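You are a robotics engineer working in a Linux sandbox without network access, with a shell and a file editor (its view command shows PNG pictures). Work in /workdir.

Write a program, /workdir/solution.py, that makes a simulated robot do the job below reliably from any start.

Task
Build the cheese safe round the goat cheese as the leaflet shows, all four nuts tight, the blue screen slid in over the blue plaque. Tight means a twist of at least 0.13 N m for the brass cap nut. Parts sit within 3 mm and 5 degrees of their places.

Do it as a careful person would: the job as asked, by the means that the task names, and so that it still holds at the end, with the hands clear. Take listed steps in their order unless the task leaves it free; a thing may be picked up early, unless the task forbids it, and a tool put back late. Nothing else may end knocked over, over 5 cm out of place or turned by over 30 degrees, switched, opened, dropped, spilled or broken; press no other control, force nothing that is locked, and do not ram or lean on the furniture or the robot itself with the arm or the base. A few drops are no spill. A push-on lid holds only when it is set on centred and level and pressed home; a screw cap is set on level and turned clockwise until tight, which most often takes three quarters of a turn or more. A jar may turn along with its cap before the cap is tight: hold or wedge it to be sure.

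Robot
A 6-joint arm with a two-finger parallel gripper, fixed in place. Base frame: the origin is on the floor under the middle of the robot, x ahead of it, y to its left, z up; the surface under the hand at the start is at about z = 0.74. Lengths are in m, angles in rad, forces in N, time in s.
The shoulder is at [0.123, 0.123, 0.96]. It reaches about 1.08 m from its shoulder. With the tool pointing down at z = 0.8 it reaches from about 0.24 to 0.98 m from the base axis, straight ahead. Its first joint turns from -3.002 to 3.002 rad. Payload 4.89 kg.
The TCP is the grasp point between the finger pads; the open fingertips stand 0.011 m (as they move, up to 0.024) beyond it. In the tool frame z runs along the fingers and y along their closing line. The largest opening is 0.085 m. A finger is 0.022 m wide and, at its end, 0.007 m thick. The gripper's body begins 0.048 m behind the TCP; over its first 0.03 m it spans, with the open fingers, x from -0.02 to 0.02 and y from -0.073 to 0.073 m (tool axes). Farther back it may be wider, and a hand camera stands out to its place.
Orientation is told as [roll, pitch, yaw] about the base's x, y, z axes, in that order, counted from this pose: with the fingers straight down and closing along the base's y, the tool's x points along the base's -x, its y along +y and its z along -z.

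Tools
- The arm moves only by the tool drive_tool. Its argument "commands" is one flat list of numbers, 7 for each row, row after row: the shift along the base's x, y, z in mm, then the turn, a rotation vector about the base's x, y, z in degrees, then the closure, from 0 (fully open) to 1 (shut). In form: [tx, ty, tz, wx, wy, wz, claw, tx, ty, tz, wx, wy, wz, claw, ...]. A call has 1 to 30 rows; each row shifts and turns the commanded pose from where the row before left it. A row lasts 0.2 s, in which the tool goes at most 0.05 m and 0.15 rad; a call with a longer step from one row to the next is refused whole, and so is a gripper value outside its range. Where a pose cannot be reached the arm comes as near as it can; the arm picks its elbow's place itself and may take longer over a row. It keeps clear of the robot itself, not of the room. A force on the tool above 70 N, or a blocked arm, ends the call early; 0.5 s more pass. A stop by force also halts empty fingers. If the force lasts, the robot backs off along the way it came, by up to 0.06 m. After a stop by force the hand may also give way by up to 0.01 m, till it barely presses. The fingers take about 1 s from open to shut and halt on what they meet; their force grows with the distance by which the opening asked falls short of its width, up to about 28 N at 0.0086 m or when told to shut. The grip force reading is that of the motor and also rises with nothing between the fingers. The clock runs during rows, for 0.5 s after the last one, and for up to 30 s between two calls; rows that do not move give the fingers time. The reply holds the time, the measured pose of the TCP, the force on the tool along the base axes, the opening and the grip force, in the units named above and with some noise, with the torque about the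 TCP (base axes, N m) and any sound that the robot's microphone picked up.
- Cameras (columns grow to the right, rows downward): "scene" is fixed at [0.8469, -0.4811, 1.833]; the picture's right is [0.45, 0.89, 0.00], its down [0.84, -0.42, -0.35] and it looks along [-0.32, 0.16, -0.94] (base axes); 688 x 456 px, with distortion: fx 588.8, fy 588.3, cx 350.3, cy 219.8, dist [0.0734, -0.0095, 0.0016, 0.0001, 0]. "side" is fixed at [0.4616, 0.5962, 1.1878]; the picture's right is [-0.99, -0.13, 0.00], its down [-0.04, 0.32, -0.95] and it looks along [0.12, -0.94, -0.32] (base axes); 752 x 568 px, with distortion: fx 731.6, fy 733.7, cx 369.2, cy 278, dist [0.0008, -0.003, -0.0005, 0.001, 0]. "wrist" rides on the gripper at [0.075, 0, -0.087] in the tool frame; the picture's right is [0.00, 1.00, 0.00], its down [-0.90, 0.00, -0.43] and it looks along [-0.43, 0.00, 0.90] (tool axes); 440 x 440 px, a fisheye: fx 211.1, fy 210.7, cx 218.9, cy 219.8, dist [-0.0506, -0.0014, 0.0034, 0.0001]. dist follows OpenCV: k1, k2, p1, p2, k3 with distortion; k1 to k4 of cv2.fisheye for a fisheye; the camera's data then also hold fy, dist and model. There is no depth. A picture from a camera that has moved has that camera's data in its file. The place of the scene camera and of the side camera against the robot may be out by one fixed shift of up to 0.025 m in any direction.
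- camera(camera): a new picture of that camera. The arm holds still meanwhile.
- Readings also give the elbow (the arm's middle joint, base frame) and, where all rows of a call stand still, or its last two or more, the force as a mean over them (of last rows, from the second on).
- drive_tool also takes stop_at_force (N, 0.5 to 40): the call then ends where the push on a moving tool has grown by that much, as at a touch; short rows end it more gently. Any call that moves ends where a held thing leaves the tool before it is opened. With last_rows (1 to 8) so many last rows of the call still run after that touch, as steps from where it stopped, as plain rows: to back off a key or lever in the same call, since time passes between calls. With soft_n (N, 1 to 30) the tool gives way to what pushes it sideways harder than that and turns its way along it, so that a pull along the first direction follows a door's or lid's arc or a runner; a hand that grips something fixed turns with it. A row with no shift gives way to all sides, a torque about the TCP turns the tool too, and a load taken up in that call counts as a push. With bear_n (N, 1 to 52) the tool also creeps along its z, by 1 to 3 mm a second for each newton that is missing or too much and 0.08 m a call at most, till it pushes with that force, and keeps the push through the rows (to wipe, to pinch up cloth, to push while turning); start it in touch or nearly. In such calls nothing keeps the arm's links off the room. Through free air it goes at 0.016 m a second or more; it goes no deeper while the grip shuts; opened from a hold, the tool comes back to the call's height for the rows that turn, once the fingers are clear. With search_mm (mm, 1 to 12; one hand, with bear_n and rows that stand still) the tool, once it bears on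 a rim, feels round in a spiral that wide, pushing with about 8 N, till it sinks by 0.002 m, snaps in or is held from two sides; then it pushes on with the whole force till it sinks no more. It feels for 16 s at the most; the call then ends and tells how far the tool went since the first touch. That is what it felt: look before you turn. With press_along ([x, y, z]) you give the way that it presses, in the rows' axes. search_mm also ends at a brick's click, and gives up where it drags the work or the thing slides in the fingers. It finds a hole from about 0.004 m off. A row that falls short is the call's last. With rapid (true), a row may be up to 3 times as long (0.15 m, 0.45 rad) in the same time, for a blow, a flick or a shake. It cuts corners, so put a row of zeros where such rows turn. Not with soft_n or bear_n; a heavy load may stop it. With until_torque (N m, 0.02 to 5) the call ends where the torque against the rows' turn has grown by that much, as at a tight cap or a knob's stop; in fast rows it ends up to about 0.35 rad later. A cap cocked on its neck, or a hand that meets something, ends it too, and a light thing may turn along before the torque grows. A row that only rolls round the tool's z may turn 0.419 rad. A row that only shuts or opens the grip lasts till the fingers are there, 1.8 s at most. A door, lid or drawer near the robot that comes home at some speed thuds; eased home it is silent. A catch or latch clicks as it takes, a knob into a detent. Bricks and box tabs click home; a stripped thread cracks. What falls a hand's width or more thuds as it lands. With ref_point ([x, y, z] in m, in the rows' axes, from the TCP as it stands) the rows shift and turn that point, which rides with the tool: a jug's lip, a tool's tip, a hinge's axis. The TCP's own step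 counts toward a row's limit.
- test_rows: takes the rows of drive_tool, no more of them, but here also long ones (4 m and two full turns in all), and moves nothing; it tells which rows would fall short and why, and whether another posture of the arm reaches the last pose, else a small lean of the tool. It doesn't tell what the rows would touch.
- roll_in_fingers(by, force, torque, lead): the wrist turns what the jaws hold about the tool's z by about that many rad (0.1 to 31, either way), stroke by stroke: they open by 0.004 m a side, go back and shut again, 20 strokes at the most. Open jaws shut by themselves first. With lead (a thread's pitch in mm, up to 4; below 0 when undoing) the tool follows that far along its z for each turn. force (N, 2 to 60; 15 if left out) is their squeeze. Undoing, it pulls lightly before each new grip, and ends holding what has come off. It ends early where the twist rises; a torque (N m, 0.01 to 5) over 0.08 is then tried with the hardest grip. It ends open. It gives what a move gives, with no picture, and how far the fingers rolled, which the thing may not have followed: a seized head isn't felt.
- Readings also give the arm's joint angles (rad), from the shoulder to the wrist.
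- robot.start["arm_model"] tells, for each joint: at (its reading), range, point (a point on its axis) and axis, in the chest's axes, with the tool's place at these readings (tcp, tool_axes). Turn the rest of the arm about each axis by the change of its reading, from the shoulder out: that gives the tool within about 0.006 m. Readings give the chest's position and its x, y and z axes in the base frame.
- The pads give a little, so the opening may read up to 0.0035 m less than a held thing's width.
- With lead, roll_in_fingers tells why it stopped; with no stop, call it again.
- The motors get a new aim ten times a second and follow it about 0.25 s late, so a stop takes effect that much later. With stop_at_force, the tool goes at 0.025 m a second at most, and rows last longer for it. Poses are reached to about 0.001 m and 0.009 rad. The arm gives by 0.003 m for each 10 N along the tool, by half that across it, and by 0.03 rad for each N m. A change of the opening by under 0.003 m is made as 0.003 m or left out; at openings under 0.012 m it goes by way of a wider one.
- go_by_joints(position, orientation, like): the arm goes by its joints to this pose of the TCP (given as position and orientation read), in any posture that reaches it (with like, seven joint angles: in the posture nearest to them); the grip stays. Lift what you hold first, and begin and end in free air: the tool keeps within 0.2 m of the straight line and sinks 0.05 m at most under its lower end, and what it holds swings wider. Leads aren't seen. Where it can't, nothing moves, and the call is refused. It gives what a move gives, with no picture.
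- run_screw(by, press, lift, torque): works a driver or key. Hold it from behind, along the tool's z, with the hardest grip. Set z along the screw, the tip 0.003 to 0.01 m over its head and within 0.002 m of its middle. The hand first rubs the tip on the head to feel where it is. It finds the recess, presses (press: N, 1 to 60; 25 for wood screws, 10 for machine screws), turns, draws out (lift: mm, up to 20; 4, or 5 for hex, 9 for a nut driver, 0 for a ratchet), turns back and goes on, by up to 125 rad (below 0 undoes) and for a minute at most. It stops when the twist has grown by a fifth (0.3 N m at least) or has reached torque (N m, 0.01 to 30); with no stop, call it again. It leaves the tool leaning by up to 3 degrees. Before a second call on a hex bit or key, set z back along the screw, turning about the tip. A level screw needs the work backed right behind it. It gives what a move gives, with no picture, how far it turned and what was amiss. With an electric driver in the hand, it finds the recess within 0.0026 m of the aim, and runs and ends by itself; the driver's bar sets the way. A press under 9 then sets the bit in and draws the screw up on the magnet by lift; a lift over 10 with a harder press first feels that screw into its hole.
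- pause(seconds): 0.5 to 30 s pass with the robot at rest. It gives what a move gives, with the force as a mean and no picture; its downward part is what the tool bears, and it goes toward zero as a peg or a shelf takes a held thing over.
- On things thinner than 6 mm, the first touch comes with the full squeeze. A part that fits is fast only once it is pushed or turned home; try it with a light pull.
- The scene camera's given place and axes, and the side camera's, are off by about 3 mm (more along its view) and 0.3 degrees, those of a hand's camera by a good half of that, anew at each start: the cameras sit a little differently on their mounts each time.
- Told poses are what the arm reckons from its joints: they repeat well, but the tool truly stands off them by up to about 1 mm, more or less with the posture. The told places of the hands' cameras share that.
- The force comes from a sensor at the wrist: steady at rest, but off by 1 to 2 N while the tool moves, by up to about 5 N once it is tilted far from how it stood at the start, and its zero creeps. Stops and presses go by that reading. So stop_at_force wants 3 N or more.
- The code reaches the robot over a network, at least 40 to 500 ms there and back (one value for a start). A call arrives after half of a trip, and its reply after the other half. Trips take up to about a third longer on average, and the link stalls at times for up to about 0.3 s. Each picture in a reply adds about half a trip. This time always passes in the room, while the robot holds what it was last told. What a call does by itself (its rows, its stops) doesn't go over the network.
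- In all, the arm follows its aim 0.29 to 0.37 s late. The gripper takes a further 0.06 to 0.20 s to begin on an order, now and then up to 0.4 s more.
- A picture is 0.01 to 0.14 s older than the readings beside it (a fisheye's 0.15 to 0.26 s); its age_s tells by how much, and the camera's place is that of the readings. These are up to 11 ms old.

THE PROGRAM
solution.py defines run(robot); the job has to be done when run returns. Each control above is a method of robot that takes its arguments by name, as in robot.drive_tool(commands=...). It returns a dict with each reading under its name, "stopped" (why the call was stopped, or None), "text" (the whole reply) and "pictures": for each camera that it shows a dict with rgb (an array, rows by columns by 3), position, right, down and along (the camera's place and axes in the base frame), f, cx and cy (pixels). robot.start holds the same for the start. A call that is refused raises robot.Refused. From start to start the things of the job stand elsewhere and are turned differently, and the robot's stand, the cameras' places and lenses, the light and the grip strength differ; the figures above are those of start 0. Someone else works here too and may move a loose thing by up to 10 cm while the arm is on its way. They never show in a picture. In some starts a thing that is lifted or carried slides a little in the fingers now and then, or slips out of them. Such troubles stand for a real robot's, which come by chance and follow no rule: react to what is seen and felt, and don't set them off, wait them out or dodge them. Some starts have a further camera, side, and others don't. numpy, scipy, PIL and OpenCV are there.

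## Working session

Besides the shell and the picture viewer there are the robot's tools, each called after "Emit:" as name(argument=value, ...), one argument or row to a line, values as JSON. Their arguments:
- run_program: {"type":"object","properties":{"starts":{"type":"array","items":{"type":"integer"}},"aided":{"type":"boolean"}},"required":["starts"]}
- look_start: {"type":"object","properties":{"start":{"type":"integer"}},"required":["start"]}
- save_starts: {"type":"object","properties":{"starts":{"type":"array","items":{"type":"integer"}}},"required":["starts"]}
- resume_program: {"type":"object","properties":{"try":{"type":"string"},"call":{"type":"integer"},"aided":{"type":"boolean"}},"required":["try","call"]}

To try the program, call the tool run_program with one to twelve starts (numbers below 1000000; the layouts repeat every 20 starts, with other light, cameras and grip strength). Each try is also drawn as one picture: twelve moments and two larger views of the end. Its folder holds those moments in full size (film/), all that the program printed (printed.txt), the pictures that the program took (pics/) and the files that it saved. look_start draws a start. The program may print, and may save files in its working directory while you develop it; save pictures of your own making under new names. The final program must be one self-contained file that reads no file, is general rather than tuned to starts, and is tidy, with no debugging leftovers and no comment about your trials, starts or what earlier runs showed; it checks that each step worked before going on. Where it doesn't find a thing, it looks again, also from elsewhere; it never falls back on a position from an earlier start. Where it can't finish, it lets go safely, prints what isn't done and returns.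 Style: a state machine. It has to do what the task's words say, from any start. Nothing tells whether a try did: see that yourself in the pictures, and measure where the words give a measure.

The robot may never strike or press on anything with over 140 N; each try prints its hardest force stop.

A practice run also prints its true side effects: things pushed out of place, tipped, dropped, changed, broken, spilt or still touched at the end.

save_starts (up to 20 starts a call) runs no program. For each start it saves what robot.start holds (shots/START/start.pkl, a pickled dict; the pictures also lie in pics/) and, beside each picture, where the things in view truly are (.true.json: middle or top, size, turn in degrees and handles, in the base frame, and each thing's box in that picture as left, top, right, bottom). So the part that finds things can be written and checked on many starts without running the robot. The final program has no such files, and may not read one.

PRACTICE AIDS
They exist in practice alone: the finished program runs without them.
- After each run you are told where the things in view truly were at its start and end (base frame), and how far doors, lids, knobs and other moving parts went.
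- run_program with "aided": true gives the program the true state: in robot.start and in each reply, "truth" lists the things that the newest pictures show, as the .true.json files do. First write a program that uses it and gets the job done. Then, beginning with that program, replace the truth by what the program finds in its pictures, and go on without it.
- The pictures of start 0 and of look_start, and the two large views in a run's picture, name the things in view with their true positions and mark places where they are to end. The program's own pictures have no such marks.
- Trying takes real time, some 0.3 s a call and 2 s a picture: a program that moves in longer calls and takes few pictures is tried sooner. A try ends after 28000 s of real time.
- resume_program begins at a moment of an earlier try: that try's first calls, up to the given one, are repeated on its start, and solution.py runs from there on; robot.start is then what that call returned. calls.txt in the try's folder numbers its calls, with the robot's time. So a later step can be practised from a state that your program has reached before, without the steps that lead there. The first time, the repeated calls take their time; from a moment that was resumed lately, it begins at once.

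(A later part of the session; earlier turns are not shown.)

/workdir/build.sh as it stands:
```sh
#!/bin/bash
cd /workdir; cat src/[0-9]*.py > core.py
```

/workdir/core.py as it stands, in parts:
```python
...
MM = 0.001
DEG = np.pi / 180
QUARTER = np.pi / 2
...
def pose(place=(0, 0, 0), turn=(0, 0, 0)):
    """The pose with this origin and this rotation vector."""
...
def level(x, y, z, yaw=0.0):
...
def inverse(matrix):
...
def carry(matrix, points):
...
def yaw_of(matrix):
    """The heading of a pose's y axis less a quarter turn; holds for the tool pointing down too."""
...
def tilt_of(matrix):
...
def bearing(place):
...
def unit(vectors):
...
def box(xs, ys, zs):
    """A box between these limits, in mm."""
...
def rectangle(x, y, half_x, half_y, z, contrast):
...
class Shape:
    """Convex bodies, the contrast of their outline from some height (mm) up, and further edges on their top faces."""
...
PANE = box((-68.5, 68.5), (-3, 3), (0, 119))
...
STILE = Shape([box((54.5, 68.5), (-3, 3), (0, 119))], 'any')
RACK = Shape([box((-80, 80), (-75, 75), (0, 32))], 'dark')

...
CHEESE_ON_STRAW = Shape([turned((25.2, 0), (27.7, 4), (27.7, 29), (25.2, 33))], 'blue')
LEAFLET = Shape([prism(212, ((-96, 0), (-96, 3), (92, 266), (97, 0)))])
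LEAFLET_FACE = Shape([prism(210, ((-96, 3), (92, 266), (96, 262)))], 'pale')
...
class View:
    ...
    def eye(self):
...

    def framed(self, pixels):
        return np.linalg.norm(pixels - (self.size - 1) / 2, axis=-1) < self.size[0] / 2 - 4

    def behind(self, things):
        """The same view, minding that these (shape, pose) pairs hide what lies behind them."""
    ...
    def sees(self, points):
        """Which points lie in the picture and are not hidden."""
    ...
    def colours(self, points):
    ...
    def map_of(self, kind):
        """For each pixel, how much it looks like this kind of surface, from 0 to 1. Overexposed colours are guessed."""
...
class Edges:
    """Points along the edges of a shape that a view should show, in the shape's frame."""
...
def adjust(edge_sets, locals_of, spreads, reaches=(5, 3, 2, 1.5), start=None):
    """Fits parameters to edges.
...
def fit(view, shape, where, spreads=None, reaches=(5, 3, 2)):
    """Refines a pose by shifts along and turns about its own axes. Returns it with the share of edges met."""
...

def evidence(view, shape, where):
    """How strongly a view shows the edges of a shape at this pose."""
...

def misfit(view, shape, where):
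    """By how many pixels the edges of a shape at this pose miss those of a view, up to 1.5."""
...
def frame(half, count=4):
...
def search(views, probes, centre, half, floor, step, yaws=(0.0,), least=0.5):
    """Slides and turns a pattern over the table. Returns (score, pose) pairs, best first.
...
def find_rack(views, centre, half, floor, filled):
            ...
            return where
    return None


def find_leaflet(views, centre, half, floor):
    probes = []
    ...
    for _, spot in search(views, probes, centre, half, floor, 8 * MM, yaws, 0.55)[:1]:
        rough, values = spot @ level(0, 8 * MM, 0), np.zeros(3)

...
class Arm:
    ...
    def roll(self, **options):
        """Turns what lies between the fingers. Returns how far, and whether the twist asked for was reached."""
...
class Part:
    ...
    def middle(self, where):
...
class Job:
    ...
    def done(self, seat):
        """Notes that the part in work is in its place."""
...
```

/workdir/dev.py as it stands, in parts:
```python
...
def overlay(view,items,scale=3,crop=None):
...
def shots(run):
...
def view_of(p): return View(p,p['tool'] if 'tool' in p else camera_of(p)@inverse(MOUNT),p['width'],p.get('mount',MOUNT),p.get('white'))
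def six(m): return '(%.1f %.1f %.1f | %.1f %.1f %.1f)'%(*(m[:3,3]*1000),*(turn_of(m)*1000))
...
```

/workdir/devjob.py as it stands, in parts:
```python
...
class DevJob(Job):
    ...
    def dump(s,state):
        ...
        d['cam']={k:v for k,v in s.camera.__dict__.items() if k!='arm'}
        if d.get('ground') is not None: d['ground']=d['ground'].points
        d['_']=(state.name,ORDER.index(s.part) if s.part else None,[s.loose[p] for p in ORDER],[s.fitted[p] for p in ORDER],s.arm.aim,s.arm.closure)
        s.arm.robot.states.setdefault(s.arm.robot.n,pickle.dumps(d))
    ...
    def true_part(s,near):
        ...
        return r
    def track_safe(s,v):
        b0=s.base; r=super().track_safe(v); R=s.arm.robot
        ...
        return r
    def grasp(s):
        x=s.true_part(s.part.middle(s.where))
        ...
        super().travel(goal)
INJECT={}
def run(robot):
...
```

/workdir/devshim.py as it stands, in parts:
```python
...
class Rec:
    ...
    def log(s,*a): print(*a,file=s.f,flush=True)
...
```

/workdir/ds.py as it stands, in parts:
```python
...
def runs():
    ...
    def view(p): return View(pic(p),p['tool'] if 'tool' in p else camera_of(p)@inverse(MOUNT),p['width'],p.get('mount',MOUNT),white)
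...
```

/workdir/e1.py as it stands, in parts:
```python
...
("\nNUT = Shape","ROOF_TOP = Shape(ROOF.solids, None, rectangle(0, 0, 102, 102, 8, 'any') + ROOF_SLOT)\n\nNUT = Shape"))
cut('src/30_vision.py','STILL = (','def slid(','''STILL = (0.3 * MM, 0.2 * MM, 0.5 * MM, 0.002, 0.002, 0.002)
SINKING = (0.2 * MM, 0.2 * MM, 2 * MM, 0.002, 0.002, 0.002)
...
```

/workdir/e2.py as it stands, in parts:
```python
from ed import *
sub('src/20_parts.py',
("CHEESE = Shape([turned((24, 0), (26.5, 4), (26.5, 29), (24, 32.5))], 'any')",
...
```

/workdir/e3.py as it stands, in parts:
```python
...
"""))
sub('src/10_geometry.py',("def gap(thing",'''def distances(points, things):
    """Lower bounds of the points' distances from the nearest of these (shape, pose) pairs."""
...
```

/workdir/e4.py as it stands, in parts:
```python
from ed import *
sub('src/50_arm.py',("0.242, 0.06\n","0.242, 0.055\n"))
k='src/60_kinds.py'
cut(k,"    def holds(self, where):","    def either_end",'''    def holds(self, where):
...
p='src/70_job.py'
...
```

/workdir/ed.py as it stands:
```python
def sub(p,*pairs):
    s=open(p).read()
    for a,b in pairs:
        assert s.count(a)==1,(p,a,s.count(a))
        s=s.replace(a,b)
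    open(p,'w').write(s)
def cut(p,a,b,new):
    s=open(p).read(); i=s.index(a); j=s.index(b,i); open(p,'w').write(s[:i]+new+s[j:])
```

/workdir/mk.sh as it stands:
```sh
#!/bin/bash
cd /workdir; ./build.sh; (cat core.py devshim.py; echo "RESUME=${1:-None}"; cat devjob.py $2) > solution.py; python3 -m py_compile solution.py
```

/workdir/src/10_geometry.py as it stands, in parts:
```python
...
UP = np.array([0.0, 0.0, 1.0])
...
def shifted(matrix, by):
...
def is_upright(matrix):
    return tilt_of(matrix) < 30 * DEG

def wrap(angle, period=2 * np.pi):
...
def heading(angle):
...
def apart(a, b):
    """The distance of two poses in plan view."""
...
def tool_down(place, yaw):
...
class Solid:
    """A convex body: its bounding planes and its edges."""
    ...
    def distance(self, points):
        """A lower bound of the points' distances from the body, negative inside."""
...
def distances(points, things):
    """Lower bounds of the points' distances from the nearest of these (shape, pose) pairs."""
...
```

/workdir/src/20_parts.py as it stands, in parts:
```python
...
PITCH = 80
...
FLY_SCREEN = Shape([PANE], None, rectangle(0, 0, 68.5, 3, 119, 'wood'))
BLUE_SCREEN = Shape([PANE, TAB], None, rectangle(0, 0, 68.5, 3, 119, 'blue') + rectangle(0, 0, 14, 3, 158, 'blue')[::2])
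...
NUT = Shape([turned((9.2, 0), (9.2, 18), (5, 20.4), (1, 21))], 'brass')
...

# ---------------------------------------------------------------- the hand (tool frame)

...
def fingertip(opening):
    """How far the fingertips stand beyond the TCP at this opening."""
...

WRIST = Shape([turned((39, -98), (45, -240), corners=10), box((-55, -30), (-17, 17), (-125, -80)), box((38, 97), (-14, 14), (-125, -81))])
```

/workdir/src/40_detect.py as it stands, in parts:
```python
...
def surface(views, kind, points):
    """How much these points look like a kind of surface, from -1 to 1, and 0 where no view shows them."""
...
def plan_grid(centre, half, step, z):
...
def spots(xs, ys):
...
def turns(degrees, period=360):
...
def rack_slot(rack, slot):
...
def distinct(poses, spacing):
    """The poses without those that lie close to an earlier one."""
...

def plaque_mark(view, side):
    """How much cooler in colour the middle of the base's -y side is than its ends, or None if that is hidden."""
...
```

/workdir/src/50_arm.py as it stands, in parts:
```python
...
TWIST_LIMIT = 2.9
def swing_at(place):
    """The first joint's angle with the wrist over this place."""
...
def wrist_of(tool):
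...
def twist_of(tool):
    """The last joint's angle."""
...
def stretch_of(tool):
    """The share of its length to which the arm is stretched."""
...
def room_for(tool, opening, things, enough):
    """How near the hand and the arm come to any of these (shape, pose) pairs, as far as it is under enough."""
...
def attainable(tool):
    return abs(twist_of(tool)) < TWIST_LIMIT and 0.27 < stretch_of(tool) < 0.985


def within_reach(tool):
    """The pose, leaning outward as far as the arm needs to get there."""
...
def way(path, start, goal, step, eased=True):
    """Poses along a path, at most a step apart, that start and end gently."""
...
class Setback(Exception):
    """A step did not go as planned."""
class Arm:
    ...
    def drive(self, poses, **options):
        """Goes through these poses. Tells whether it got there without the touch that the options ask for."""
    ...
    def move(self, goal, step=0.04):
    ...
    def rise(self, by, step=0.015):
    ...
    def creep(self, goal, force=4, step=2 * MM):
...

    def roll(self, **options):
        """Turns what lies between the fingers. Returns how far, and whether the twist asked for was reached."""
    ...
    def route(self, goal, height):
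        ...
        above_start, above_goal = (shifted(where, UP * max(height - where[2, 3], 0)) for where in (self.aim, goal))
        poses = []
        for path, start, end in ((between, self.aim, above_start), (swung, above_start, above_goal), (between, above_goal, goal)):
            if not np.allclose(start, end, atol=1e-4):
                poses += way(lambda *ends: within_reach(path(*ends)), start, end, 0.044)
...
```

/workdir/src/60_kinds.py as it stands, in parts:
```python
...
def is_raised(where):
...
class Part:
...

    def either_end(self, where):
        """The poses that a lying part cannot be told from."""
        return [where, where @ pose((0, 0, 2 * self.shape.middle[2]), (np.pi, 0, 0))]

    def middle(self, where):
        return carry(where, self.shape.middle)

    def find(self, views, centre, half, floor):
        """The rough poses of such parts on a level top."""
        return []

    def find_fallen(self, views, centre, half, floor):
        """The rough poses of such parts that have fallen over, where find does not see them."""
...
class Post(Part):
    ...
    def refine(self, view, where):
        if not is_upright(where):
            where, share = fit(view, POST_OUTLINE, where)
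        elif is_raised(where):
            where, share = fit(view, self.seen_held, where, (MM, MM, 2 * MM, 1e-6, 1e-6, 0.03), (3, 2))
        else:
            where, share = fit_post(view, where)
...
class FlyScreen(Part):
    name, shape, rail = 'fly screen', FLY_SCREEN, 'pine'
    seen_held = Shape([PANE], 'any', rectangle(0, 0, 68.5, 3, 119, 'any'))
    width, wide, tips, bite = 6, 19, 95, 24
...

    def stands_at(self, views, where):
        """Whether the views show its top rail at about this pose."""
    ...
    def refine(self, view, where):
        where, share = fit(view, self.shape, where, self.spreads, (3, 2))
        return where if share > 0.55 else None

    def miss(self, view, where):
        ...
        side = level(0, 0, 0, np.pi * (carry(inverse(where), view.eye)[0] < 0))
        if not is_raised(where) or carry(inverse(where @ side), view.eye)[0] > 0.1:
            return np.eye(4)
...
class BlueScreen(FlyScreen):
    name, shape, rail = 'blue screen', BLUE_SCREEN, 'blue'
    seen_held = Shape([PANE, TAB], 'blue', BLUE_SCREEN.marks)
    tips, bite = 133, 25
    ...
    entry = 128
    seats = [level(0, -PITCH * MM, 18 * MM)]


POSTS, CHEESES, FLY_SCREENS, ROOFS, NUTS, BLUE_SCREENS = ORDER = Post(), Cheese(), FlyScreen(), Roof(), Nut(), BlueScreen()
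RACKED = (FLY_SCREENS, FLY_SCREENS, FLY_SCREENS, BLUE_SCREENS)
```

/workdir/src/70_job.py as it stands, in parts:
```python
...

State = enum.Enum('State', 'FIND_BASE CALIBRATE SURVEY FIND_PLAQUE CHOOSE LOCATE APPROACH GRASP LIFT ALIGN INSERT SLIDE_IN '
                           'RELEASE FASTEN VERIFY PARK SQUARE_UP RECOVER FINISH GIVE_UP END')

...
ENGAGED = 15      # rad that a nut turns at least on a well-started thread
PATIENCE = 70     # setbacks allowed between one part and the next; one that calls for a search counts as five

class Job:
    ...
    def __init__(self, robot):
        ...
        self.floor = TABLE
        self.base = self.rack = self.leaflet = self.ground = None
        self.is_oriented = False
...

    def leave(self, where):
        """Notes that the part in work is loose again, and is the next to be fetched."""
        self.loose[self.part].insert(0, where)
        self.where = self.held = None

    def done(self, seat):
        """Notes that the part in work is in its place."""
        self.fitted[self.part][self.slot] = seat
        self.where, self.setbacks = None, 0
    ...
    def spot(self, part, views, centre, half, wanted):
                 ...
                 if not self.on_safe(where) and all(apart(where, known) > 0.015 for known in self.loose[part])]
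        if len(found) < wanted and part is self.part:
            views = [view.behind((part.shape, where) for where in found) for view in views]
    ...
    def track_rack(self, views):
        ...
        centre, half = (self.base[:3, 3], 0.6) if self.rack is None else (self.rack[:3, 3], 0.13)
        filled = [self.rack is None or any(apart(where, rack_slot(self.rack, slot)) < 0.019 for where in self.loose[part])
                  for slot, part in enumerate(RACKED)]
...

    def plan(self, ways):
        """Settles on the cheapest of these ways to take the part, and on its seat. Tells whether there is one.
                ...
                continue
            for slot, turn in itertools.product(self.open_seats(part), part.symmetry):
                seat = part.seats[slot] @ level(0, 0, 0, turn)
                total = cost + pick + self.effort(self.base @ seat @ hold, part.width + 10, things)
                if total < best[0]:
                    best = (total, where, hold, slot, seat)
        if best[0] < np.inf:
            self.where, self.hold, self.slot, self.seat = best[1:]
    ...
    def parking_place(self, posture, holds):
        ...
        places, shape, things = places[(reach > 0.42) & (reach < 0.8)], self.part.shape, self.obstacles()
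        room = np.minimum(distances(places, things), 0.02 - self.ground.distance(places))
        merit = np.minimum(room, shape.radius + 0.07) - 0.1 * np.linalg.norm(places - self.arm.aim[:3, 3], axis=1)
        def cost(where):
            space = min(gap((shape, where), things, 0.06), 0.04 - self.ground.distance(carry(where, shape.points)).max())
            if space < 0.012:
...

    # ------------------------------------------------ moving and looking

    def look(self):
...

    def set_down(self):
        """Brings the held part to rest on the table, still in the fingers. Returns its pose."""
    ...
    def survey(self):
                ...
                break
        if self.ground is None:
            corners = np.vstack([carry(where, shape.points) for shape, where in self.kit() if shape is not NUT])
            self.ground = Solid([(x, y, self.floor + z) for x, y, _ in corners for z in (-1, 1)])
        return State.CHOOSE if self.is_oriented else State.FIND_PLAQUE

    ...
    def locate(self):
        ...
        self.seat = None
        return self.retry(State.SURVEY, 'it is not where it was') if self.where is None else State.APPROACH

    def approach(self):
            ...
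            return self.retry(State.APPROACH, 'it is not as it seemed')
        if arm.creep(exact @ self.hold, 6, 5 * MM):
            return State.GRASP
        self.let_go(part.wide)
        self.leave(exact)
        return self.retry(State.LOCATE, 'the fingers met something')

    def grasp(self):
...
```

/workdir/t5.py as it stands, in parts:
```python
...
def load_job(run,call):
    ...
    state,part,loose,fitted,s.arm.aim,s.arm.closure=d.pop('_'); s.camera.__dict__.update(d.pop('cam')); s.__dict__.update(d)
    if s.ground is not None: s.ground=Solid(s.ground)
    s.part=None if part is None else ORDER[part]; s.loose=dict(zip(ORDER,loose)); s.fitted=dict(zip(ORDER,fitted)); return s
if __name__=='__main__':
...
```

View /workdir/v/a.png

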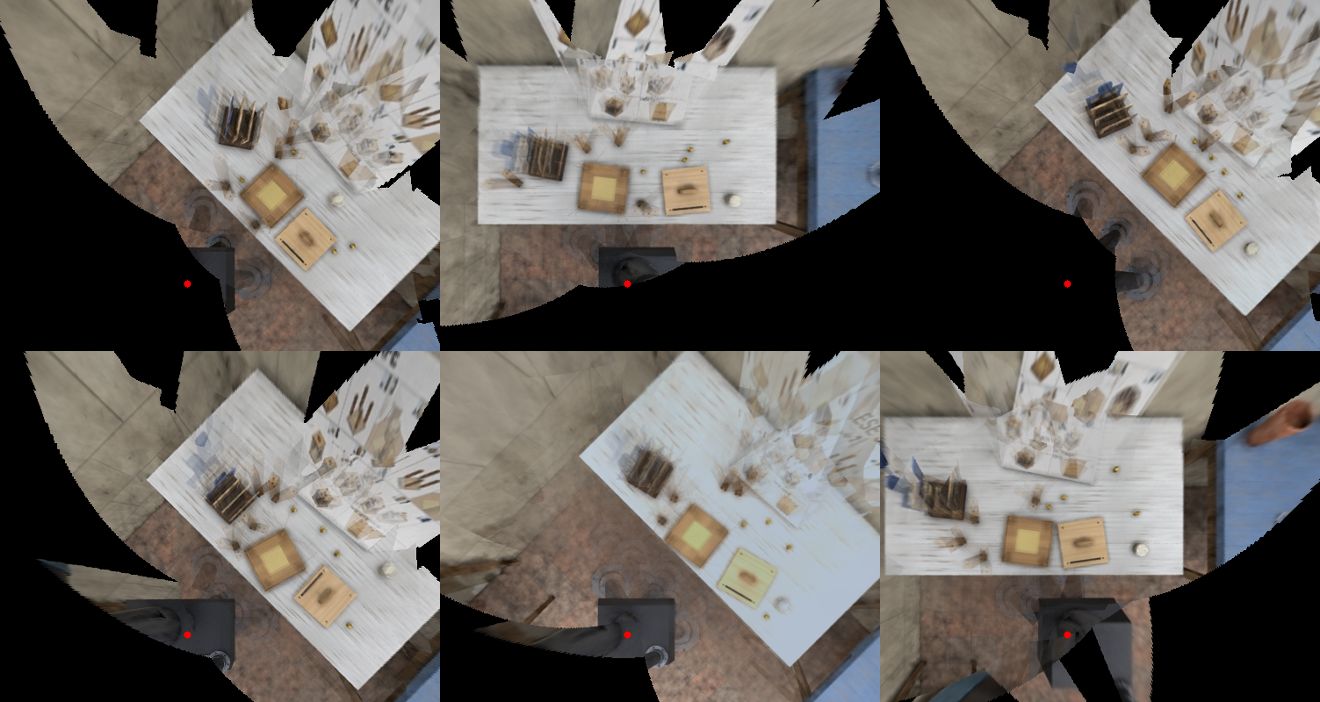

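```bash
cd /workdir && python3 - <<'E'
from ed import *
sub('src/20_parts.py',
("""RACK = Shape(""","""FRAME = Shape([box((-68.5, 68.5), (-59.5, 59.5), (-3, 3))], 'any', rectangle(0, 0, 54.5, 45.5, 3, 'any'))
ON_FRAME = pose((0, 59.5 * MM, 0), (QUARTER, 0, 0))  # a screen's pose from the middle of its frame, face up
RACK = Shape("""),
("""LEAFLET = Shape(""","""TABLE_TOP = Shape([box((-675, 675), (-358, 358), (-120, 0))], None, rectangle(0, 0, 675, 358, 0, 'pale'))
LEAFLET = Shape("""))
sub('src/30_vision.py',
("""    def framed(self""","""    def rays(self, pixels):
        \"\"\"Where these pixels would lie in a pinhole camera of focal length 1.\"\"\"
        flat = (np.reshape(pixels, (-1, 1, 2)) - self.middle) / self.lens
        return cv2.fisheye.undistortPoints(flat, np.eye(3), np.array(self.dist[:4], float)).astype(np.float32)

    def framed(self"""),
("""def evidence(view""","""def fit_level(views, shape, rough):
    \"\"\"Refines the place and the heading of a large thing in several views. Returns its pose with the share of edges met.\"\"\"
    values = np.zeros(3)

    def moved(trial):
        return rough @ level(trial[0], trial[1], 0, trial[2])

    for reaches in ((9, 7, 5, 3), (3, 2, 1.5)):
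        values, share = adjust([Edges(view, shape, moved(values)) for view in views],
                               lambda trial: [inverse(view.camera) @ moved(trial) for view in views], (0.02, 0.02, 0.1), reaches, values)
    return moved(values), share


def evidence(view"""))
cut('src/40_detect.py',"        rough, values = spot @ level(0, 8 * MM, 0)","    return None\n\n\ndef distinct","""        where, share = fit_level(views, LEAFLET_FACE, spot @ level(0, 8 * MM, 0))
        return where if share > 0.4 else spot
""")
sub('src/40_detect.py',
("""def find_leaflet(""","""def find_table(views, centre, floor):
    \"\"\"The table top's pose, with its y pointing away from the robot.\"\"\"
    half = TABLE_TOP.points.max(axis=0)[:2] / MM
    probes = [('table', 0, frame(1, 16) * (half + margin), weight) for margin, weight in ((-15, 1), (15, -1))]
    yaws = bearing(centre) - QUARTER + np.arange(-60, 61, 2) * DEG
    _, spot = search(views, probes, centre, 0.5, floor, 10 * MM, yaws, -1)[0]
    return fit_level(views, TABLE_TOP, spot)[0]


def find_leaflet("""))
E
./build.sh; cat > t24.py <<'E'
from ds import *
import core,sys
for run in runs()[-14:]:
    S=shots(run); ps=[p for p in S.values() if p['tag']=='SURVEY:'][:3]
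    if len(ps)<3: continue
    V=[view_of(p) for p in ps]; t0=time.time(); t=find_table(V,ps[0]['base'][:3,3],ps[0]['floor']); dt=time.time()-t0
    V+=[view_of(p) for p in S.values() if p['tag'] in ('FIND_PLAQUE:','FIND_BASE:','LOCATE:cheese','LOCATE:roof','LOCATE:post')]
    out=[]
    for m in TABLE_TOP.marks:
        sh=Shape(TABLE_TOP.solids,None,[m]); w,s=fit_level(V,sh,t); mid=(m[0]+m[1])/2
        out.append('%.1f(%.1f)'%(carry(inverse(t)@w,mid)@unit(mid)*1000,s))
    print(run,six(t),'%.1fs'%dt,*out)
E
python3 t24.py
```

```text
032_start100 (686.7 -482.8 738.6 | -0.0 -0.0 -2354.9) 0.2s 357.6(0.8) 675.3(1.0) 364.6(0.5) 689.8(0.8)
032_start1019 (616.3 -483.7 739.0 | -0.0 -0.0 -2356.1) 0.2s 358.0(0.9) 674.9(1.0) 362.5(0.4) 687.3(0.9)
032_start1036 (545.8 -412.9 740.9 | -0.0 -0.0 -2356.6) 0.2s 358.1(1.0) 675.6(1.0) 362.1(0.5) 687.4(0.8)
032_start1047 (589.0 -581.4 739.6 | -0.0 -0.0 -2355.2) 0.2s 358.0(0.9) 685.5(1.0) 362.6(0.3) 676.3(0.9)
032_start106 (475.5 -553.4 740.1 | -0.0 -0.0 -2354.6) 0.2s 357.9(0.9) 675.6(1.0) 359.6(0.3) 685.8(1.0)
032_start107 (588.8 -581.8 739.0 | -0.0 -0.0 -2356.9) 0.2s 357.7(0.9) 686.2(1.0) 362.3(0.4) 676.6(0.9)
032_start108 (627.7 5.0 738.6 | 0.0 0.0 -1570.8) 0.2s 357.8(1.0) 686.8(1.0) 362.0(0.5) 675.8(0.9)
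032_start109 (616.6 -483.9 740.5 | -0.0 -0.0 -2355.5) 0.2s 358.2(1.0) 675.0(1.0) 362.2(0.5) 687.3(1.0)
032_start110 (628.4 156.9 738.9 | 0.0 0.0 -1569.2) 0.2s 358.1(1.0) 687.7(1.0) 361.8(0.5) 675.9(0.8)
032_start16 (546.0 -413.4 737.7 | -0.0 -0.0 -2357.4) 0.2s 358.2(0.9) 675.7(0.8) 362.5(0.5) 688.0(0.8)
032_start18 (520.0 -510.7 739.4 | -0.0 -0.0 -2354.7) 0.2s 358.2(0.8) 687.1(1.0) 362.2(0.3) 676.2(1.0)
032_start19 (616.4 -484.5 739.5 | -0.0 -0.0 -2356.7) 0.2s 358.5(1.0) 675.1(1.0) 362.1(0.4) 687.5(0.8)
```

```bash
cd /workdir && grep -n 'TABLE_TOP\|def find_table\|def fit_level\|def rays\|^FRAME\|def track_rack' src/*.py | cut -c1-140 && python3 - <<'E'
from ed import *
sub('src/20_parts.py',("box((-675, 675), (-358, 358), (-120, 0))], None, rectangle(0, 0, 675, 358, 0, 'pale')","box((-681, 681), (-360, 360), (-120, 0))], None, rectangle(0, 0, 681, 360, 0, 'pale')"))
sub('src/40_detect.py',("""def plaque_mark(""","""def frames_round(view, hole):
    \"\"\"The poses of a screen's frame whose window would show as this contour.\"\"\"
    outline = cv2.convexHull(view.rays(hole))
    corners = cv2.approxPolyDP(outline, 0.04 * cv2.arcLength(outline, True), True)
    if len(corners) != 4 or cv2.contourArea(corners) > 1.3 * cv2.contourArea(view.rays(hole)):
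        return []
    window = np.array([a for a, _, _ in FRAME.marks])
    solutions = [cv2.solvePnPGeneric(window * (1, 1, 0), np.roll(corners[::-1], k, axis=0), np.eye(3), None, flags=cv2.SOLVEPNP_IPPE)
                 for k in (0, 1)]
    return [view.camera @ pose(place.ravel(), turn.ravel()) @ level(0, 0, -window[0, 2])
            for _, rotations, places, _ in solutions for turn, place in zip(rotations, places) if np.isfinite(turn).all()]


def fit_frame(view, where, floor):
    \"\"\"Refines the pose of a screen's frame, which lies flat or leans on something. Returns it with the share of edges met.\"\"\"
    where, share = fit(view, FRAME, where, (5 * MM, 5 * MM, 10 * MM, 0.1, 0.1, 0.05), (4, 3, 2))
    if tilt_of(where) < 5 * DEG and where[2, 3] < floor + 12 * MM:
        where = level(*where[:2, 3], floor + 3 * MM, yaw_of(where))
        return fit(view, FRAME, where, reaches=(4, 3, 2))
    return where, share


def find_frames(views, kinds, centre, half, floor):
    \"\"\"The poses of screens' frames of these kinds of surface, told by their windows; the clearest first.\"\"\"
    found = []
    for view, kind in itertools.product(views, kinds):
        contours, nesting = cv2.findContours((view.map_of(kind) * view.clear > 0.4).astype(np.uint8), cv2.RETR_CCOMP, cv2.CHAIN_APPROX_NONE)
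        holes = [contour for k, contour in enumerate(contours) if nesting[0, k, 3] >= 0 and cv2.contourArea(contour) > 300]
        for rough in [where for hole in holes for where in frames_round(view, hole)]:
            if np.abs(rough[:2, 3] - centre[:2]).max() < half and -0.04 < rough[2, 3] - floor < 0.2:
                where, share = fit_frame(view, rough, floor)
                if share > 0.75 and view.sees(carry(where, FRAME.wire)).mean() > 0.6:
                    found.append((misfit(view, FRAME, where) + np.linalg.norm(view.eye - where[:3, 3]), where))
    return distinct([where for _, where in sorted(found, key=lambda pair: pair[0])], 0.04)


def plaque_mark("""))
E
./build.sh; cat > t25.py <<'E'
from ds import *
for run,names in (('032_start18',['240','242','244','246','248','250','252','254','256','288']),('034_start18',None)):
  S=shots(run)
  for n in names or S:
    p=S[n]
    if 'tool' not in p: continue
    v=view_of(p); t0=time.time(); things=[(FLY_SCREEN,p['base']@s) for s in p['fitted'][2].values()]
    r=find_frames([v.behind(things)],('pine','wood'),p['base'][:3,3],0.65,p['floor'])
    print(run,n,'%.1fs'%(time.time()-t0),[(six(w),'%.1f'%np.degrees(tilt_of(w))) for w in r])
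S=shots('034_start18'); p=list(S.values())[0]; v=view_of(p); w=find_frames([v],('pine',),p['base'][:3,3],0.65,p['floor'])[0]
cv2.imwrite('v/a.png',overlay(v,[(FRAME,w)],5,15)[...,::-1])
E
python3 t25.py
```

```text
src/20_parts.py:27:FRAME = Shape([box((-68.5, 68.5), (-59.5, 59.5), (-3, 3))], 'any', rectangle(0, 0, 54.5, 45.5, 3, 'any'))
src/20_parts.py:39:TABLE_TOP = Shape([box((-675, 675), (-358, 358), (-120, 0))], None, rectangle(0, 0, 675, 358, 0, 'pale'))
src/30_vision.py:73:    def rays(self, pixels):
src/30_vision.py:278:def fit_level(views, shape, rough):
src/40_detect.py:122:def find_table(views, centre, floor):
src/40_detect.py:124:    half = TABLE_TOP.points.max(axis=0)[:2] / MM
src/40_detect.py:128:    return fit_level(views, TABLE_TOP, spot)[0]
src/70_job.py:96:    def track_rack(self, views):
032_start18 240 0.2s [('(636.5 -352.9 759.1 | 286.3 -33.6 -227.2)', '16.5')]
032_start18 242 0.2s [('(637.0 -353.5 757.8 | 279.4 -28.9 -229.3)', '16.1')]
032_start18 244 0.2s [('(639.1 -357.6 746.4 | 247.3 -52.0 -215.8)', '14.5'), ('(370.9 -405.3 855.4 | 280.6 -720.5 740.4)', '43.2')]
032_start18 246 0.1s [('(642.5 -350.7 749.4 | 288.7 -70.4 -227.8)', '17.0'), ('(395.7 -389.2 739.3 | 216.0 339.5 -782.0)', '22.5')]
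032_start18 248 0.0s []
032_start18 250 0.0s []
032_start18 252 0.0s []
032_start18 254 0.0s []
032_start18 256 0.1s [('(649.6 -372.7 734.3 | 244.4 -67.9 -216.5)', '14.5'), ('(627.0 -334.7 777.9 | 201.6 -539.5 1451.4)', '30.1')]
032_start18 288 0.2s [('(637.4 -353.3 758.1 | 283.7 -25.3 -228.8)', '16.3')]
034_start18 244 0.2s [('(634.9 -357.3 742.4 | 0.0 -0.0 -208.0)', '0.0')]
034_start18 269 0.0s []
034_start18 271 0.0s []
034_start18 273 0.0s []Traceback (most recent call last):
  File "/workdir/t25.py", line 10, in <module>
    S=shots('034_start18'); p=list(S.values())[0]; v=view_of(p); w=find_frames([v],('pine',),p['base'][:3,3],0.65,p['floor'])[0]
                                                                   ~~~~~~~~~~~~~~~~~~~~~~~~~~~~~~~~~~~~~~~~~~~~~~~~~~~~~~~~~~^^^
IndexError: list index out of range
```

```bash
cd /workdir && cat > t26.py <<'E'
from ds import *
S=shots('034_start18'); p=list(S.values())[0]; v=view_of(p); w=find_frames([v],('wood',),p['base'][:3,3],0.65,p['floor'])[0]
def lab(pts):
    c=v.colours(carry(w,np.array(pts)*MM))+0.02; return np.c_[c.mean(1),np.log(c[:,0]/c[:,1]),np.log(c[:,1]/c[:,2])].mean(0)
print(lab([(x,y,3) for x in(-61,61) for y in (-30,0,30)]),lab([(x,y,3) for x in(-30,30) for y in (-30,0,30)]))
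a=overlay(v,[(FRAME,w)],5,15)
m=np.dstack([v.map_of('wood'),v.map_of('pine'),v.map_of('oak')])*255
sheet([a,m.astype(np.uint8)],'v/a.png',2,600)
E
python3 t26.py
```

```text
[0.78 0.17 0.26] [ 0.55 -0.02 -0.02]
```

View /workdir/v/a.png

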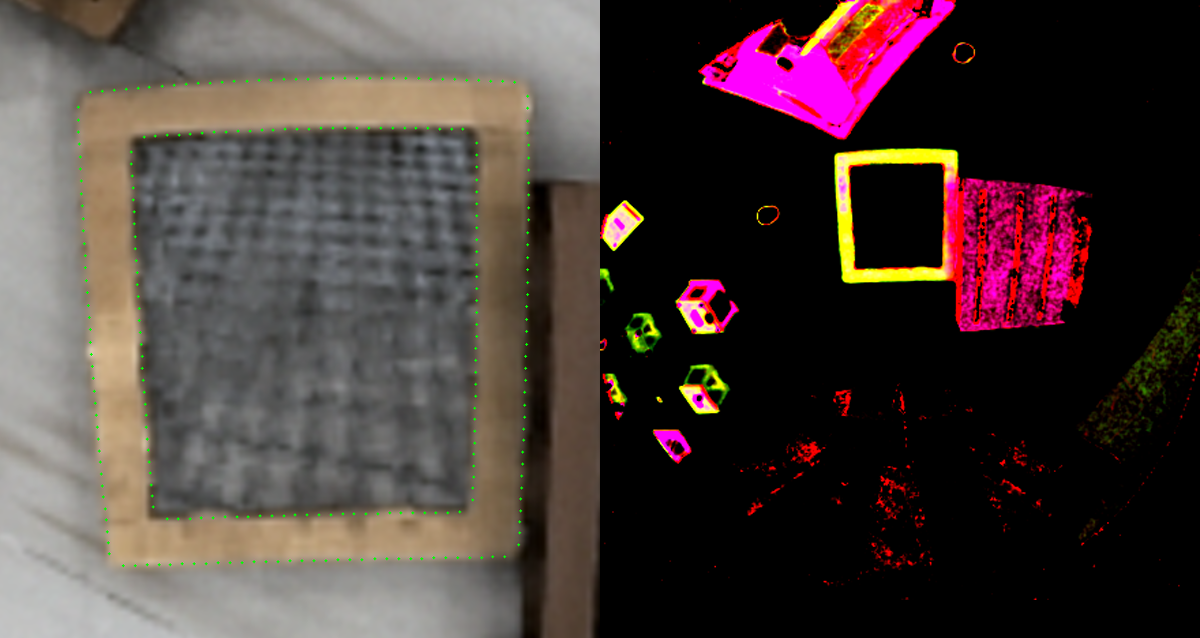

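```bash
cd /workdir && cp -r src old/src_032 && python3 - <<'E'
from ed import *
sub('src/10_geometry.py',("tilt_of(matrix) < 30 * DEG","tilt_of(matrix) < 5 * DEG"))
open('src/10_geometry.py','a').write('''

# ---------------------------------------------------------------- ways over a grid whose last axis wraps round

def spread_costs(costs, starts):
    """For each cell, what the cheapest way to it from one of the starting cells costs."""
    totals = np.full(costs.shape, np.inf)
    totals[tuple(np.transpose(starts))] = 0
    for _ in range(max(costs.shape) * 2):
        totals = np.minimum(totals, costs + ndimage.minimum_filter(totals, 3, mode=('nearest', 'nearest', 'wrap')))
    return totals


def trace_back(totals, cell):
    """The cells of the cheapest way to this one."""
    cells = [cell]
    while totals[cells[0]] > 0:
        options = [(totals[near] + 0.1 * np.abs(step).sum(), near) for step in itertools.product((-1, 0, 1), repeat=3)
                   for near in [tuple(np.add(cells[0], step) % totals.shape)] if np.abs(np.subtract(near, cells[0])[:2]).max() < 2]
        cells.insert(0, min(options)[1])
    return cells
''')
sub('src/20_parts.py',("""WRIST = Shape(""","""STAND = Shape([box((-150, 150), (-150, 150), (0, 900))])
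WRIST = Shape("""),("# ---------------------------------------------------------------- the hand (tool frame)","# ---------------------------------------------------------------- the robot (the hand in the tool's frame)"))
cut('src/40_detect.py',"def find_frames(","def plaque_mark(",'''def windows(view, kind):
    """The contours of the holes in a kind of surface. What shows through a mesh is darker, so brightness helps to tell them."""
    for least in (0, 0.3, 0.45, 0.6):
        mask = (view.map_of(kind) * view.clear > 0.4) & (view.map_of('light') > least)
        contours, nesting = cv2.findContours(mask.astype(np.uint8), cv2.RETR_CCOMP, cv2.CHAIN_APPROX_NONE)
        yield from (contour for k, contour in enumerate(contours) if nesting[0, k, 3] >= 0 and cv2.contourArea(contour) > 300)


def find_frames(views, kind, centre, half, floor):
    """The poses of screens' frames with this kind of surface, the clearest first."""
    rim, mesh = (np.insert(frame(1) * size, 2, 3, axis=1) * MM for size in ((61.5, 52.5), (30, 25)))
    found = []
    for view in views:
        for rough in [where for hole in windows(view, kind) for where in frames_round(view, hole)]:
            if np.abs(rough[:2, 3] - centre[:2]).max() > half or not -0.04 < rough[2, 3] - floor < 0.2:
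                continue
            where, share = fit_frame(view, rough, floor)
            is_alike = surface([view], kind, carry(where, rim)).mean() > 0.5 > 1 + surface([view], 'straw', carry(where, mesh)).mean()
            if share > 0.75 and is_alike and view.sees(carry(where, rim)).mean() > 0.7:
                found.append((misfit(view, FRAME, where) + 2 * np.linalg.norm(view.eye - where[:3, 3]), where))
    return distinct([where for _, where in sorted(found, key=lambda pair: pair[0])], 0.05)


''')
sub('src/50_arm.py',
("""    return abs(twist_of(tool)) < TWIST_LIMIT and 0.27 < stretch_of(tool) < 0.985
""","""    is_wrist_bent = abs(tool[:3, 2] @ heading(swing_at(wrist_of(tool)) + QUARTER)) < 0.85
    return is_wrist_bent and abs(twist_of(tool)) < TWIST_LIMIT and 0.27 < stretch_of(tool) < 0.985


def is_tipped(tool):
    return tilt_of(tool) < 130 * DEG


def righted(tool):
    \"\"\"The pose, if it is tipped far, turned to point down a little ahead of where it was.\"\"\"
    if not is_tipped(tool):
        return tool
    upright = pose(turn=unit(np.cross(UP, tool[:3, 2])) * (np.pi - tilt_of(tool))) @ tool
    upright[:3, 3] = tool[:3, 3] + tool[:3, 2] * (0.1, 0.1, 0)
    return upright
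"""),
("""        poses = []
        for path, start, end in ((between, self.aim, above_start), (swung, above_start, above_goal), (between, above_goal, goal)):
""","""        stations, poses = (self.aim, above_start, righted(above_start), righted(above_goal), above_goal, goal), []
        for path, start, end in zip((between, between, swung, between, between), stations, stations[1:]):
"""))
sub('src/60_kinds.py',
("""    name, shape, rail = 'fly screen', FLY_SCREEN, 'pine'
""","""    name, shape, rail, face = 'fly screen', FLY_SCREEN, 'pine', 'wood'
"""),
("""    name, shape, rail = 'blue screen', BLUE_SCREEN, 'blue'
""","""    name, shape, rail, face = 'blue screen', BLUE_SCREEN, 'blue', 'blue'
"""),
("""    def stands_at(""","""    def either_end(self, where):
        return [where, where @ inverse(ON_FRAME) @ level(0, 0, 0, np.pi) @ ON_FRAME]

    def top_end(self, views, ends):
        \"\"\"Of the two poses that a frame allows, the one to go by.\"\"\"
        return min(ends, key=tilt_of)

    def find_fallen(self, views, centre, half, floor):
        found = [self.top_end(views, FlyScreen.either_end(self, where @ ON_FRAME)) for where in find_frames(views, self.face, centre, half, floor)]
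        return [level(*where[:3, 3], yaw_of(where)) if is_upright(where) else where for where in found]

    def stands_at("""),
("""        where, share = fit(view, self.shape, where, self.spreads, (3, 2))
        return where if share > 0.55 else None
""","""        if not is_upright(where):
            return where if fit(view, FRAME, where @ inverse(ON_FRAME), reaches=(2,))[1] > 0.55 else None
        where, share = fit(view, self.shape, where, self.spreads, (3, 2))
        return where if share > 0.55 else None
"""),
("if not is_raised(where) or carry(","if not (is_raised(where) and is_upright(where)) or carry("),
("""    seats = [level(0, -PITCH * MM, 18 * MM)]
""","""    seats = [level(0, -PITCH * MM, 18 * MM)]

    def either_end(self, where):
        return [where]

    def top_end(self, views, ends):
        tab = np.insert(spots((-12, 0, 12), (130, 140, 150)), 1, 0, axis=1) * MM
        return max(ends, key=lambda end: surface(views, 'blue', carry(end, tab)).mean())
"""))
J='src/70_job.py'
sub(J,
("""'FIND_BASE CALIBRATE SURVEY FIND_PLAQUE CHOOSE LOCATE APPROACH GRASP LIFT ALIGN INSERT SLIDE_IN '
                           'RELEASE FASTEN""","""'FIND_BASE CALIBRATE SURVEY FIND_PLAQUE CHOOSE LOCATE APPROACH REACH_IN DRAG GRASP LIFT ALIGN '
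                           'INSERT SLIDE_IN RELEASE FASTEN"""),
("PATIENCE = 70 ","SPREAD = 36       # mm that the fingers are open to drag a fallen screen or to reach round it\nPATIENCE = 70 "),
("self.base = self.rack = self.leaflet = self.ground = None","self.base = self.rack = self.leaflet = self.table = None"),
("""    def leave(self""","""    def inland(self, points):
        \"\"\"How far these points lie inside the table's edge.\"\"\"
        return (TABLE_TOP.points.max(axis=0) - np.abs(carry(inverse(self.table), points)))[..., :2].min(axis=-1)

    def leave(self"""),
("if len(found) < wanted and part is self.part:","if part is self.part and (len(found) < wanted or part in RACKED):"),
("any(apart(where, rack_slot(self.rack, slot)) < 0.019 for where in self.loose[part])","any(apart(where, rack_slot(self.rack, slot)) < 0.019 for where in filter(self.in_rack, self.loose[part]))"),
("""            for slot, turn in itertools.product(self.open_seats(part), part.symmetry):
                seat = part.seats[slot] @ level(0, 0, 0, turn)
                total = cost + pick + self.effort(self.base @ seat @ hold, part.width + 10, things)
                if total < best[0]:
                    best = (total, where, hold, slot, seat)
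""","""            put, slot, seat = self.best_seat(hold)
            if cost + pick + put < best[0]:
                best = (cost + pick + put, where, hold, slot, seat)
"""),
("""    def plan(self, ways):""","""    def best_seat(self, hold):
        \"\"\"The effort, the slot and the seat with which the part is most easily put in, in this hold.\"\"\"
        part, things, best = self.part, self.obstacles(), (np.inf, None, None)
        for slot, turn in itertools.product(self.open_seats(part), part.symmetry):
            seat = part.seats[slot] @ level(0, 0, 0, turn)
            cost = self.effort(self.base @ seat @ hold, part.width + 10, things)
            if cost < best[0]:
                best = (cost, slot, seat)
        return best

    def plan(self, ways):"""),
("0.02 - self.ground.distance(places))","self.inland(places) - 0.05)"),
("0.04 - self.ground.distance(carry(where, shape.points)).max())","self.inland(carry(where, shape.points)).min() - 0.03)"),
("""    # ------------------------------------------------ moving and looking
""","""    def hold_in_plane(self, where):
        \"\"\"A pose alike and a hold by which a fallen screen can be taken by the faces of its top rail, or None.\"\"\"
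        part, things = self.part, self.obstacles() + [(TABLE_TOP, self.table), (STAND, np.eye(4))]

        def is_free(tools):
            return all(attainable(tool) and room_for(tool, SPREAD * MM, things, 3 * MM) >= 3 * MM for tool in tools)

        for end, side in itertools.product(part.either_end(where), (0, np.pi)):
            hold = part.hold(0, part.tips, side, 0)
            if is_free([end @ hold]) and is_free(reversed(self.arm.route(drawn_back(end @ hold), self.cruising_height()))):
                return end, hold
        return None

    def way_to_edge(self):
        \"\"\"Level poses of a fallen screen's frame, clear of other things if it can be, to where its top juts over the table's edge.\"\"\"
        part, step, yaws = self.part, 10 * MM, turns(15)
        length, depth = TABLE_TOP.points.max(axis=0)[:2]
        xs, ys = np.arange(-length, length, step), np.arange(-depth + (part.tips - 14) * MM - ON_FRAME[1, 3], depth, step)
        places = carry(self.table, np.insert(spots(xs, ys), 2, 3 * MM, axis=1))
        blocked = (distances(places, self.obstacles()) < 6 * MM).reshape(len(xs), -1).astype(float)
        footprints = [distances(plan_grid((0, 0), 0.12, step, 0).reshape(-1, 3), [(part.shape, level(0, 0, 0, yaw) @ ON_FRAME)]) < 0 for yaw in yaws]
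        costs = 1 + 3 * np.dstack([ndimage.correlate(blocked, mask.reshape(25, 25).astype(float), mode='constant') for mask in footprints])
        costs += (np.clip(0.06 - self.inland(places), 0, 1) * 200 + 1000 * (np.linalg.norm(places[:, :2], axis=1) > 0.9)).reshape(len(xs), -1, 1)
        frames = [inverse(self.table) @ end @ inverse(ON_FRAME) for end in part.either_end(self.where)]
        starts = {(np.abs(xs - frame[0, 3]).argmin(), np.abs(ys - frame[1, 3]).argmin(), np.abs(wrap(yaws - yaw_of(frame))).argmin()): frame
                  for frame in frames}
        totals = spread_costs(costs, list(starts))

        def pose_of(cell):
            return self.table @ level(xs[cell[0]], ys[cell[1]], 3 * MM, yaws[cell[2]])

        for goal in sorted(itertools.product(range(0, len(xs), 2), [0], (0, 1, -1 % len(yaws))), key=lambda cell: totals[cell]):
            if self.hold_in_plane(pose_of(goal) @ ON_FRAME) is not None:
                cells = trace_back(totals, goal)
                start = self.table @ starts[cells[0]]
                return [level(*start[:2, 3], self.floor + 3 * MM, yaw_of(start))] + [pose_of(cell) for cell in cells[1:] or cells]
        raise Setback('there is no room for it at the edge of the table')

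    # ------------------------------------------------ moving and looking
"""),
("""        self.held = None
        self.arm.rise(0.04)
""","""        self.held = None
        if is_tipped(self.arm.aim):
            self.arm.move(drawn_back(self.arm.aim), 0.015)
        self.arm.rise(0.04)
"""),
("""        if self.ground is None:
            corners = np.vstack([carry(where, shape.points) for shape, where in self.kit() if shape is not NUT])
            self.ground = Solid([(x, y, self.floor + z) for x, y, _ in corners for z in (-1, 1)])
""","""        if self.table is None:
            self.table = find_table(views, centre, self.floor)
"""),
("""        return self.retry(State.SURVEY, 'it is not where it was') if self.where is None else State.APPROACH
""","""        if self.where is None:
            return self.retry(State.SURVEY, 'it is not where it was')
        return State.REACH_IN if part in RACKED and not is_upright(self.where) else State.APPROACH
"""),
("""        if arm.creep(exact @ self.hold, 6, 5 * MM):
            return State.GRASP
        self.let_go(part.wide)
        self.leave(exact)
        return self.retry(State.LOCATE, 'the fingers met something')
""","""        return self.close_in()

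    def reach_in(self):
        \"\"\"Brings the open fingers round the top rail of a fallen screen, if that rail stands free.\"\"\"
        found = self.hold_in_plane(self.where)
        if found is None:
            return State.DRAG
        self.where, self.hold = found
        _, self.slot, self.seat = self.best_seat(self.hold)
        self.arm.set_opening(SPREAD * MM)
        self.travel(drawn_back(self.where @ self.hold))
        return self.close_in()

    def drag(self):
        \"\"\"Drags a fallen screen with the fingertips, a stretch at a time: off what it leans on, close to the edge, and over it.\"\"\"
        arm, things, frames = self.arm, self.obstacles(), self.way_to_edge()
        height = (self.where @ inverse(ON_FRAME))[2, 3] - frames[0][2, 3]
        frames = frames[:8] if height > 2 * MM or len(frames) <= 8 else frames[:-4][:30]

        def efforts(press):
            return list(itertools.takewhile(np.isfinite, (self.effort(frame @ press, SPREAD, things) for frame in frames)))

        presses = [tool_down((0, 0, height + 3 * MM + fingertip(SPREAD * MM)), yaw) for yaw in turns(30)]
        costs, press = max(((efforts(press), press) for press in presses), key=lambda pair: 10 * len(pair[0]) - sum(pair[0]))
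        if len(costs) < 2:
            raise Setback('the hand cannot get at it')
        arm.set_opening(SPREAD * MM)
        self.travel(shifted(frames[0] @ press, UP * (0.015 + height)))
        if not arm.creep(shifted(frames[0] @ press, UP * -(5 * MM + height)), 3.5, 1.5 * MM):
            press = inverse(frames[0]) @ arm.aim
            arm.bear_along([tool for a, b in zip(frames, frames[1:len(costs)]) for tool in way(between, a @ press, b @ press, 0.015, eased=False)])
        arm.rise(0.03)
        self.leave(frames[len(costs) - 1] @ inverse(frames[0]) @ self.where)
        return self.retry(State.LOCATE, 'it has to be dragged to the edge of the table')
"""),
("""    def set_down(self):""","""    def close_in(self):
        \"\"\"Goes the last way to the hold, minding a touch. Returns the next state.\"\"\"
        if self.arm.creep(self.where @ self.hold, 6, 5 * MM):
            return State.GRASP
        self.let_go(max(self.part.wide, self.arm.opening / MM))
        self.leave(self.where)
        return self.retry(State.LOCATE, 'the fingers met something')

    def set_down(self):"""))
sub('src/50_arm.py',
("""def within_reach(tool):""","""def drawn_back(tool):
    return tool @ pose((0, 0, -0.045))


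def within_reach(tool):"""),
("""    def roll(self""","""    def bear_along(self, poses):
        \"\"\"Goes through these poses while bearing down lightly.\"\"\"
        self.drive([self.aim] * 3 + poses + poses[-1:], bear_n=6)

    def roll(self"""))
sub('devjob.py',("        if d.get('ground') is not None: d['ground']=d['ground'].points\n",""),("        if s.ground is not None: s.ground=Solid(s.ground)\n",""))
sub('t5.py',("    if s.ground is not None: s.ground=Solid(s.ground)\n",""))
E
./build.sh; python3 t25.py 2>&1 | head -12; cat > t27.py <<'E'
from t5 import *
j=load_job('032_start18',242); S=shots('032_start18'); V=[view_of(S[n]) for n in ('244','246','248')]
j.table=find_table(V,j.base[:3,3],j.floor); print(six(j.table))
t0=time.time(); r=j.spot(FLY_SCREENS,V,j.base[:3,3],0.65,1); print([six(w) for w in r],time.time()-t0)
j.where=j.spot(FLY_SCREENS,[view_of(S['242'])],r[0][:3,3],0.13,1)[0]; print(j.hold_in_plane(j.where)); t0=time.time()
fr=j.way_to_edge(); print(time.time()-t0); print([tuple((np.r_[(inverse(j.table)@f)[:2,3]*1000,np.degrees(yaw_of(inverse(j.table)@f))]).round().astype(int).tolist()) for f in fr])
E
python3 t27.py
```

```text
Traceback (most recent call last):
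  File "/workdir/t25.py", line 8, in <module>
    r=find_frames([v.behind(things)],('pine','wood'),p['base'][:3,3],0.65,p['floor'])
  File "/workdir/core.py", line 969, in find_frames
    for rough in [where for hole in windows(view, kind) for where in frames_round(view, hole)]:
                                    ~~~~~~~^^^^^^^^^^^^
  File "/workdir/core.py", line 959, in windows
    mask = (view.map_of(kind) * view.clear > 0.4) & (view.map_of('light') > least)
            ~~~~~~~~~~~^^^^^^
  File "/workdir/core.py", line 420, in map_of
    self.maps[kind] = SURFACES[kind]((red + green + blue) / 3, a, b)
                      ~~~~~~~~^^^^^^
(517.0 -516.3 739.4 | -0.0 -0.0 -2354.9)
['(625.2 -411.3 736.5 | 200.6 1789.4 2350.5)', '(323.6 -371.7 850.8 | 140.5 1560.2 -1017.2)'] 0.7037045955657959
None
0.6863324642181396
[(-200, -30, -58), (-191, -18, -60), (-201, -8, -60), (-201, 2, -60), (-211, 12, -60), (-221, 22, -60), (-221, 32, -60), (-231, 42, -60), (-241, 52, -60), (-241, 62, -45), (-251, 72, -45), (-261, 82, -30), (-271, 92, -30), (-281, 102, -15), (-291, 102, 0), (-301, 102, 0), (-311, 102, 0), (-321, 102, 15), (-331, 102, 30), (-341, 102, 30), (-351, 92, 30), (-361, 82, 30), (-371, 82, 30), (-381, 72, 30), (-391, 72, 30), (-401, 62, 30), (-411, 52, 30), (-421, 52, 30), (-431, 42, 30), (-441, 32, 30), (-451, 32, 45), (-461, 22, 45), (-471, 12, 45), (-481, 2, 45), (-491, -8, 45), (-501, -18, 45), (-511, -28, 45), (-521, -38, 45), (-531, -48, 30), (-541, -58, 15), (-551, -68, 15), (-561, -78, 15), (-561, -88, 15), (-561, -98, 15), (-561, -108, 15), (-561, -118, 15), (-561, -128, 15), (-561, -138, 15), (-561, -148, 15), (-561, -158, 15), (-561, -168, 15), (-561, -178, 15), (-561, -188, 15), (-561, -198, 15), (-561, -208, 15), (-561, -219, 15), (-561, -228, 15), (-561,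 -238, 15), (-561, -248, 15), (-561, -258, 15), (-561, -268, 15), (-561, -278, 15), (-561, -289, 15), (-561, -298, 15), (-561, -308, 15), (-561, -318, 15), (-561, -328, 15), (-561, -338, 15)]
```

```bash
cd /workdir && python3 - <<'E'
from ed import *
sub('src/40_detect.py',
("""            if np.abs(rough[:2, 3] - centre[:2]).max() > half or not -0.04 < rough[2, 3] - floor < 0.2:
                continue
""","""            line = unit(rough[:3, 3] - view.eye)
            is_known = any(np.linalg.norm(np.cross(line, middle - view.eye)) < 0.022 for middle in known)
            if is_known or np.abs(rough[:2, 3] - centre[:2]).max() > half or not -0.04 < rough[2, 3] - floor < 0.2:
                continue
"""),
("""    for view in views:
        for rough in""","""    for view in views:
        known = [(where @ inverse(ON_FRAME))[:3, 3] for shape, where in view.things if PANE in shape.solids]
        for rough in"""))
sub('devjob.py',("    def grasp(s):","""    def way_to_edge(s):
        fr=super().way_to_edge(); x=s.true_part(s.part.middle(s.where)); f=lambda f:(np.r_[(inverse(s.table)@f)[:2,3]*1000,np.degrees(yaw_of(inverse(s.table)@f))]).round()
        s.arm.robot.log('   NOTE drag',len(fr),f(fr[0]),f(fr[-1]),'tilt %.0f'%np.degrees(tilt_of(s.where)),'true-est',x and ((x['centre']-s.part.middle(s.where))*1000,x['tilt'])); return fr
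    def grasp(s):"""),("    def track_safe(s,v):","""    def done(s,seat):
        if s.part.name==STOP: s.arm.robot.log('   NOTE done',s.part.name); super().done(seat); return State.END if not s.open_seats(s.part) else State.CHOOSE
        return super().done(seat)
    def track_safe(s,v):"""),("INJECT={}","INJECT={}; STOP=None"))
E
echo "STOP='fly screen'" > x5.py; ./mk.sh "('032_start18',242)" x5.py; python3 t27.py | head -2
```

```text
(517.0 -516.3 739.4 | -0.0 -0.0 -2354.9)
['(625.2 -411.3 736.5 | 200.6 1789.4 2350.5)'] 0.6272811889648438
```

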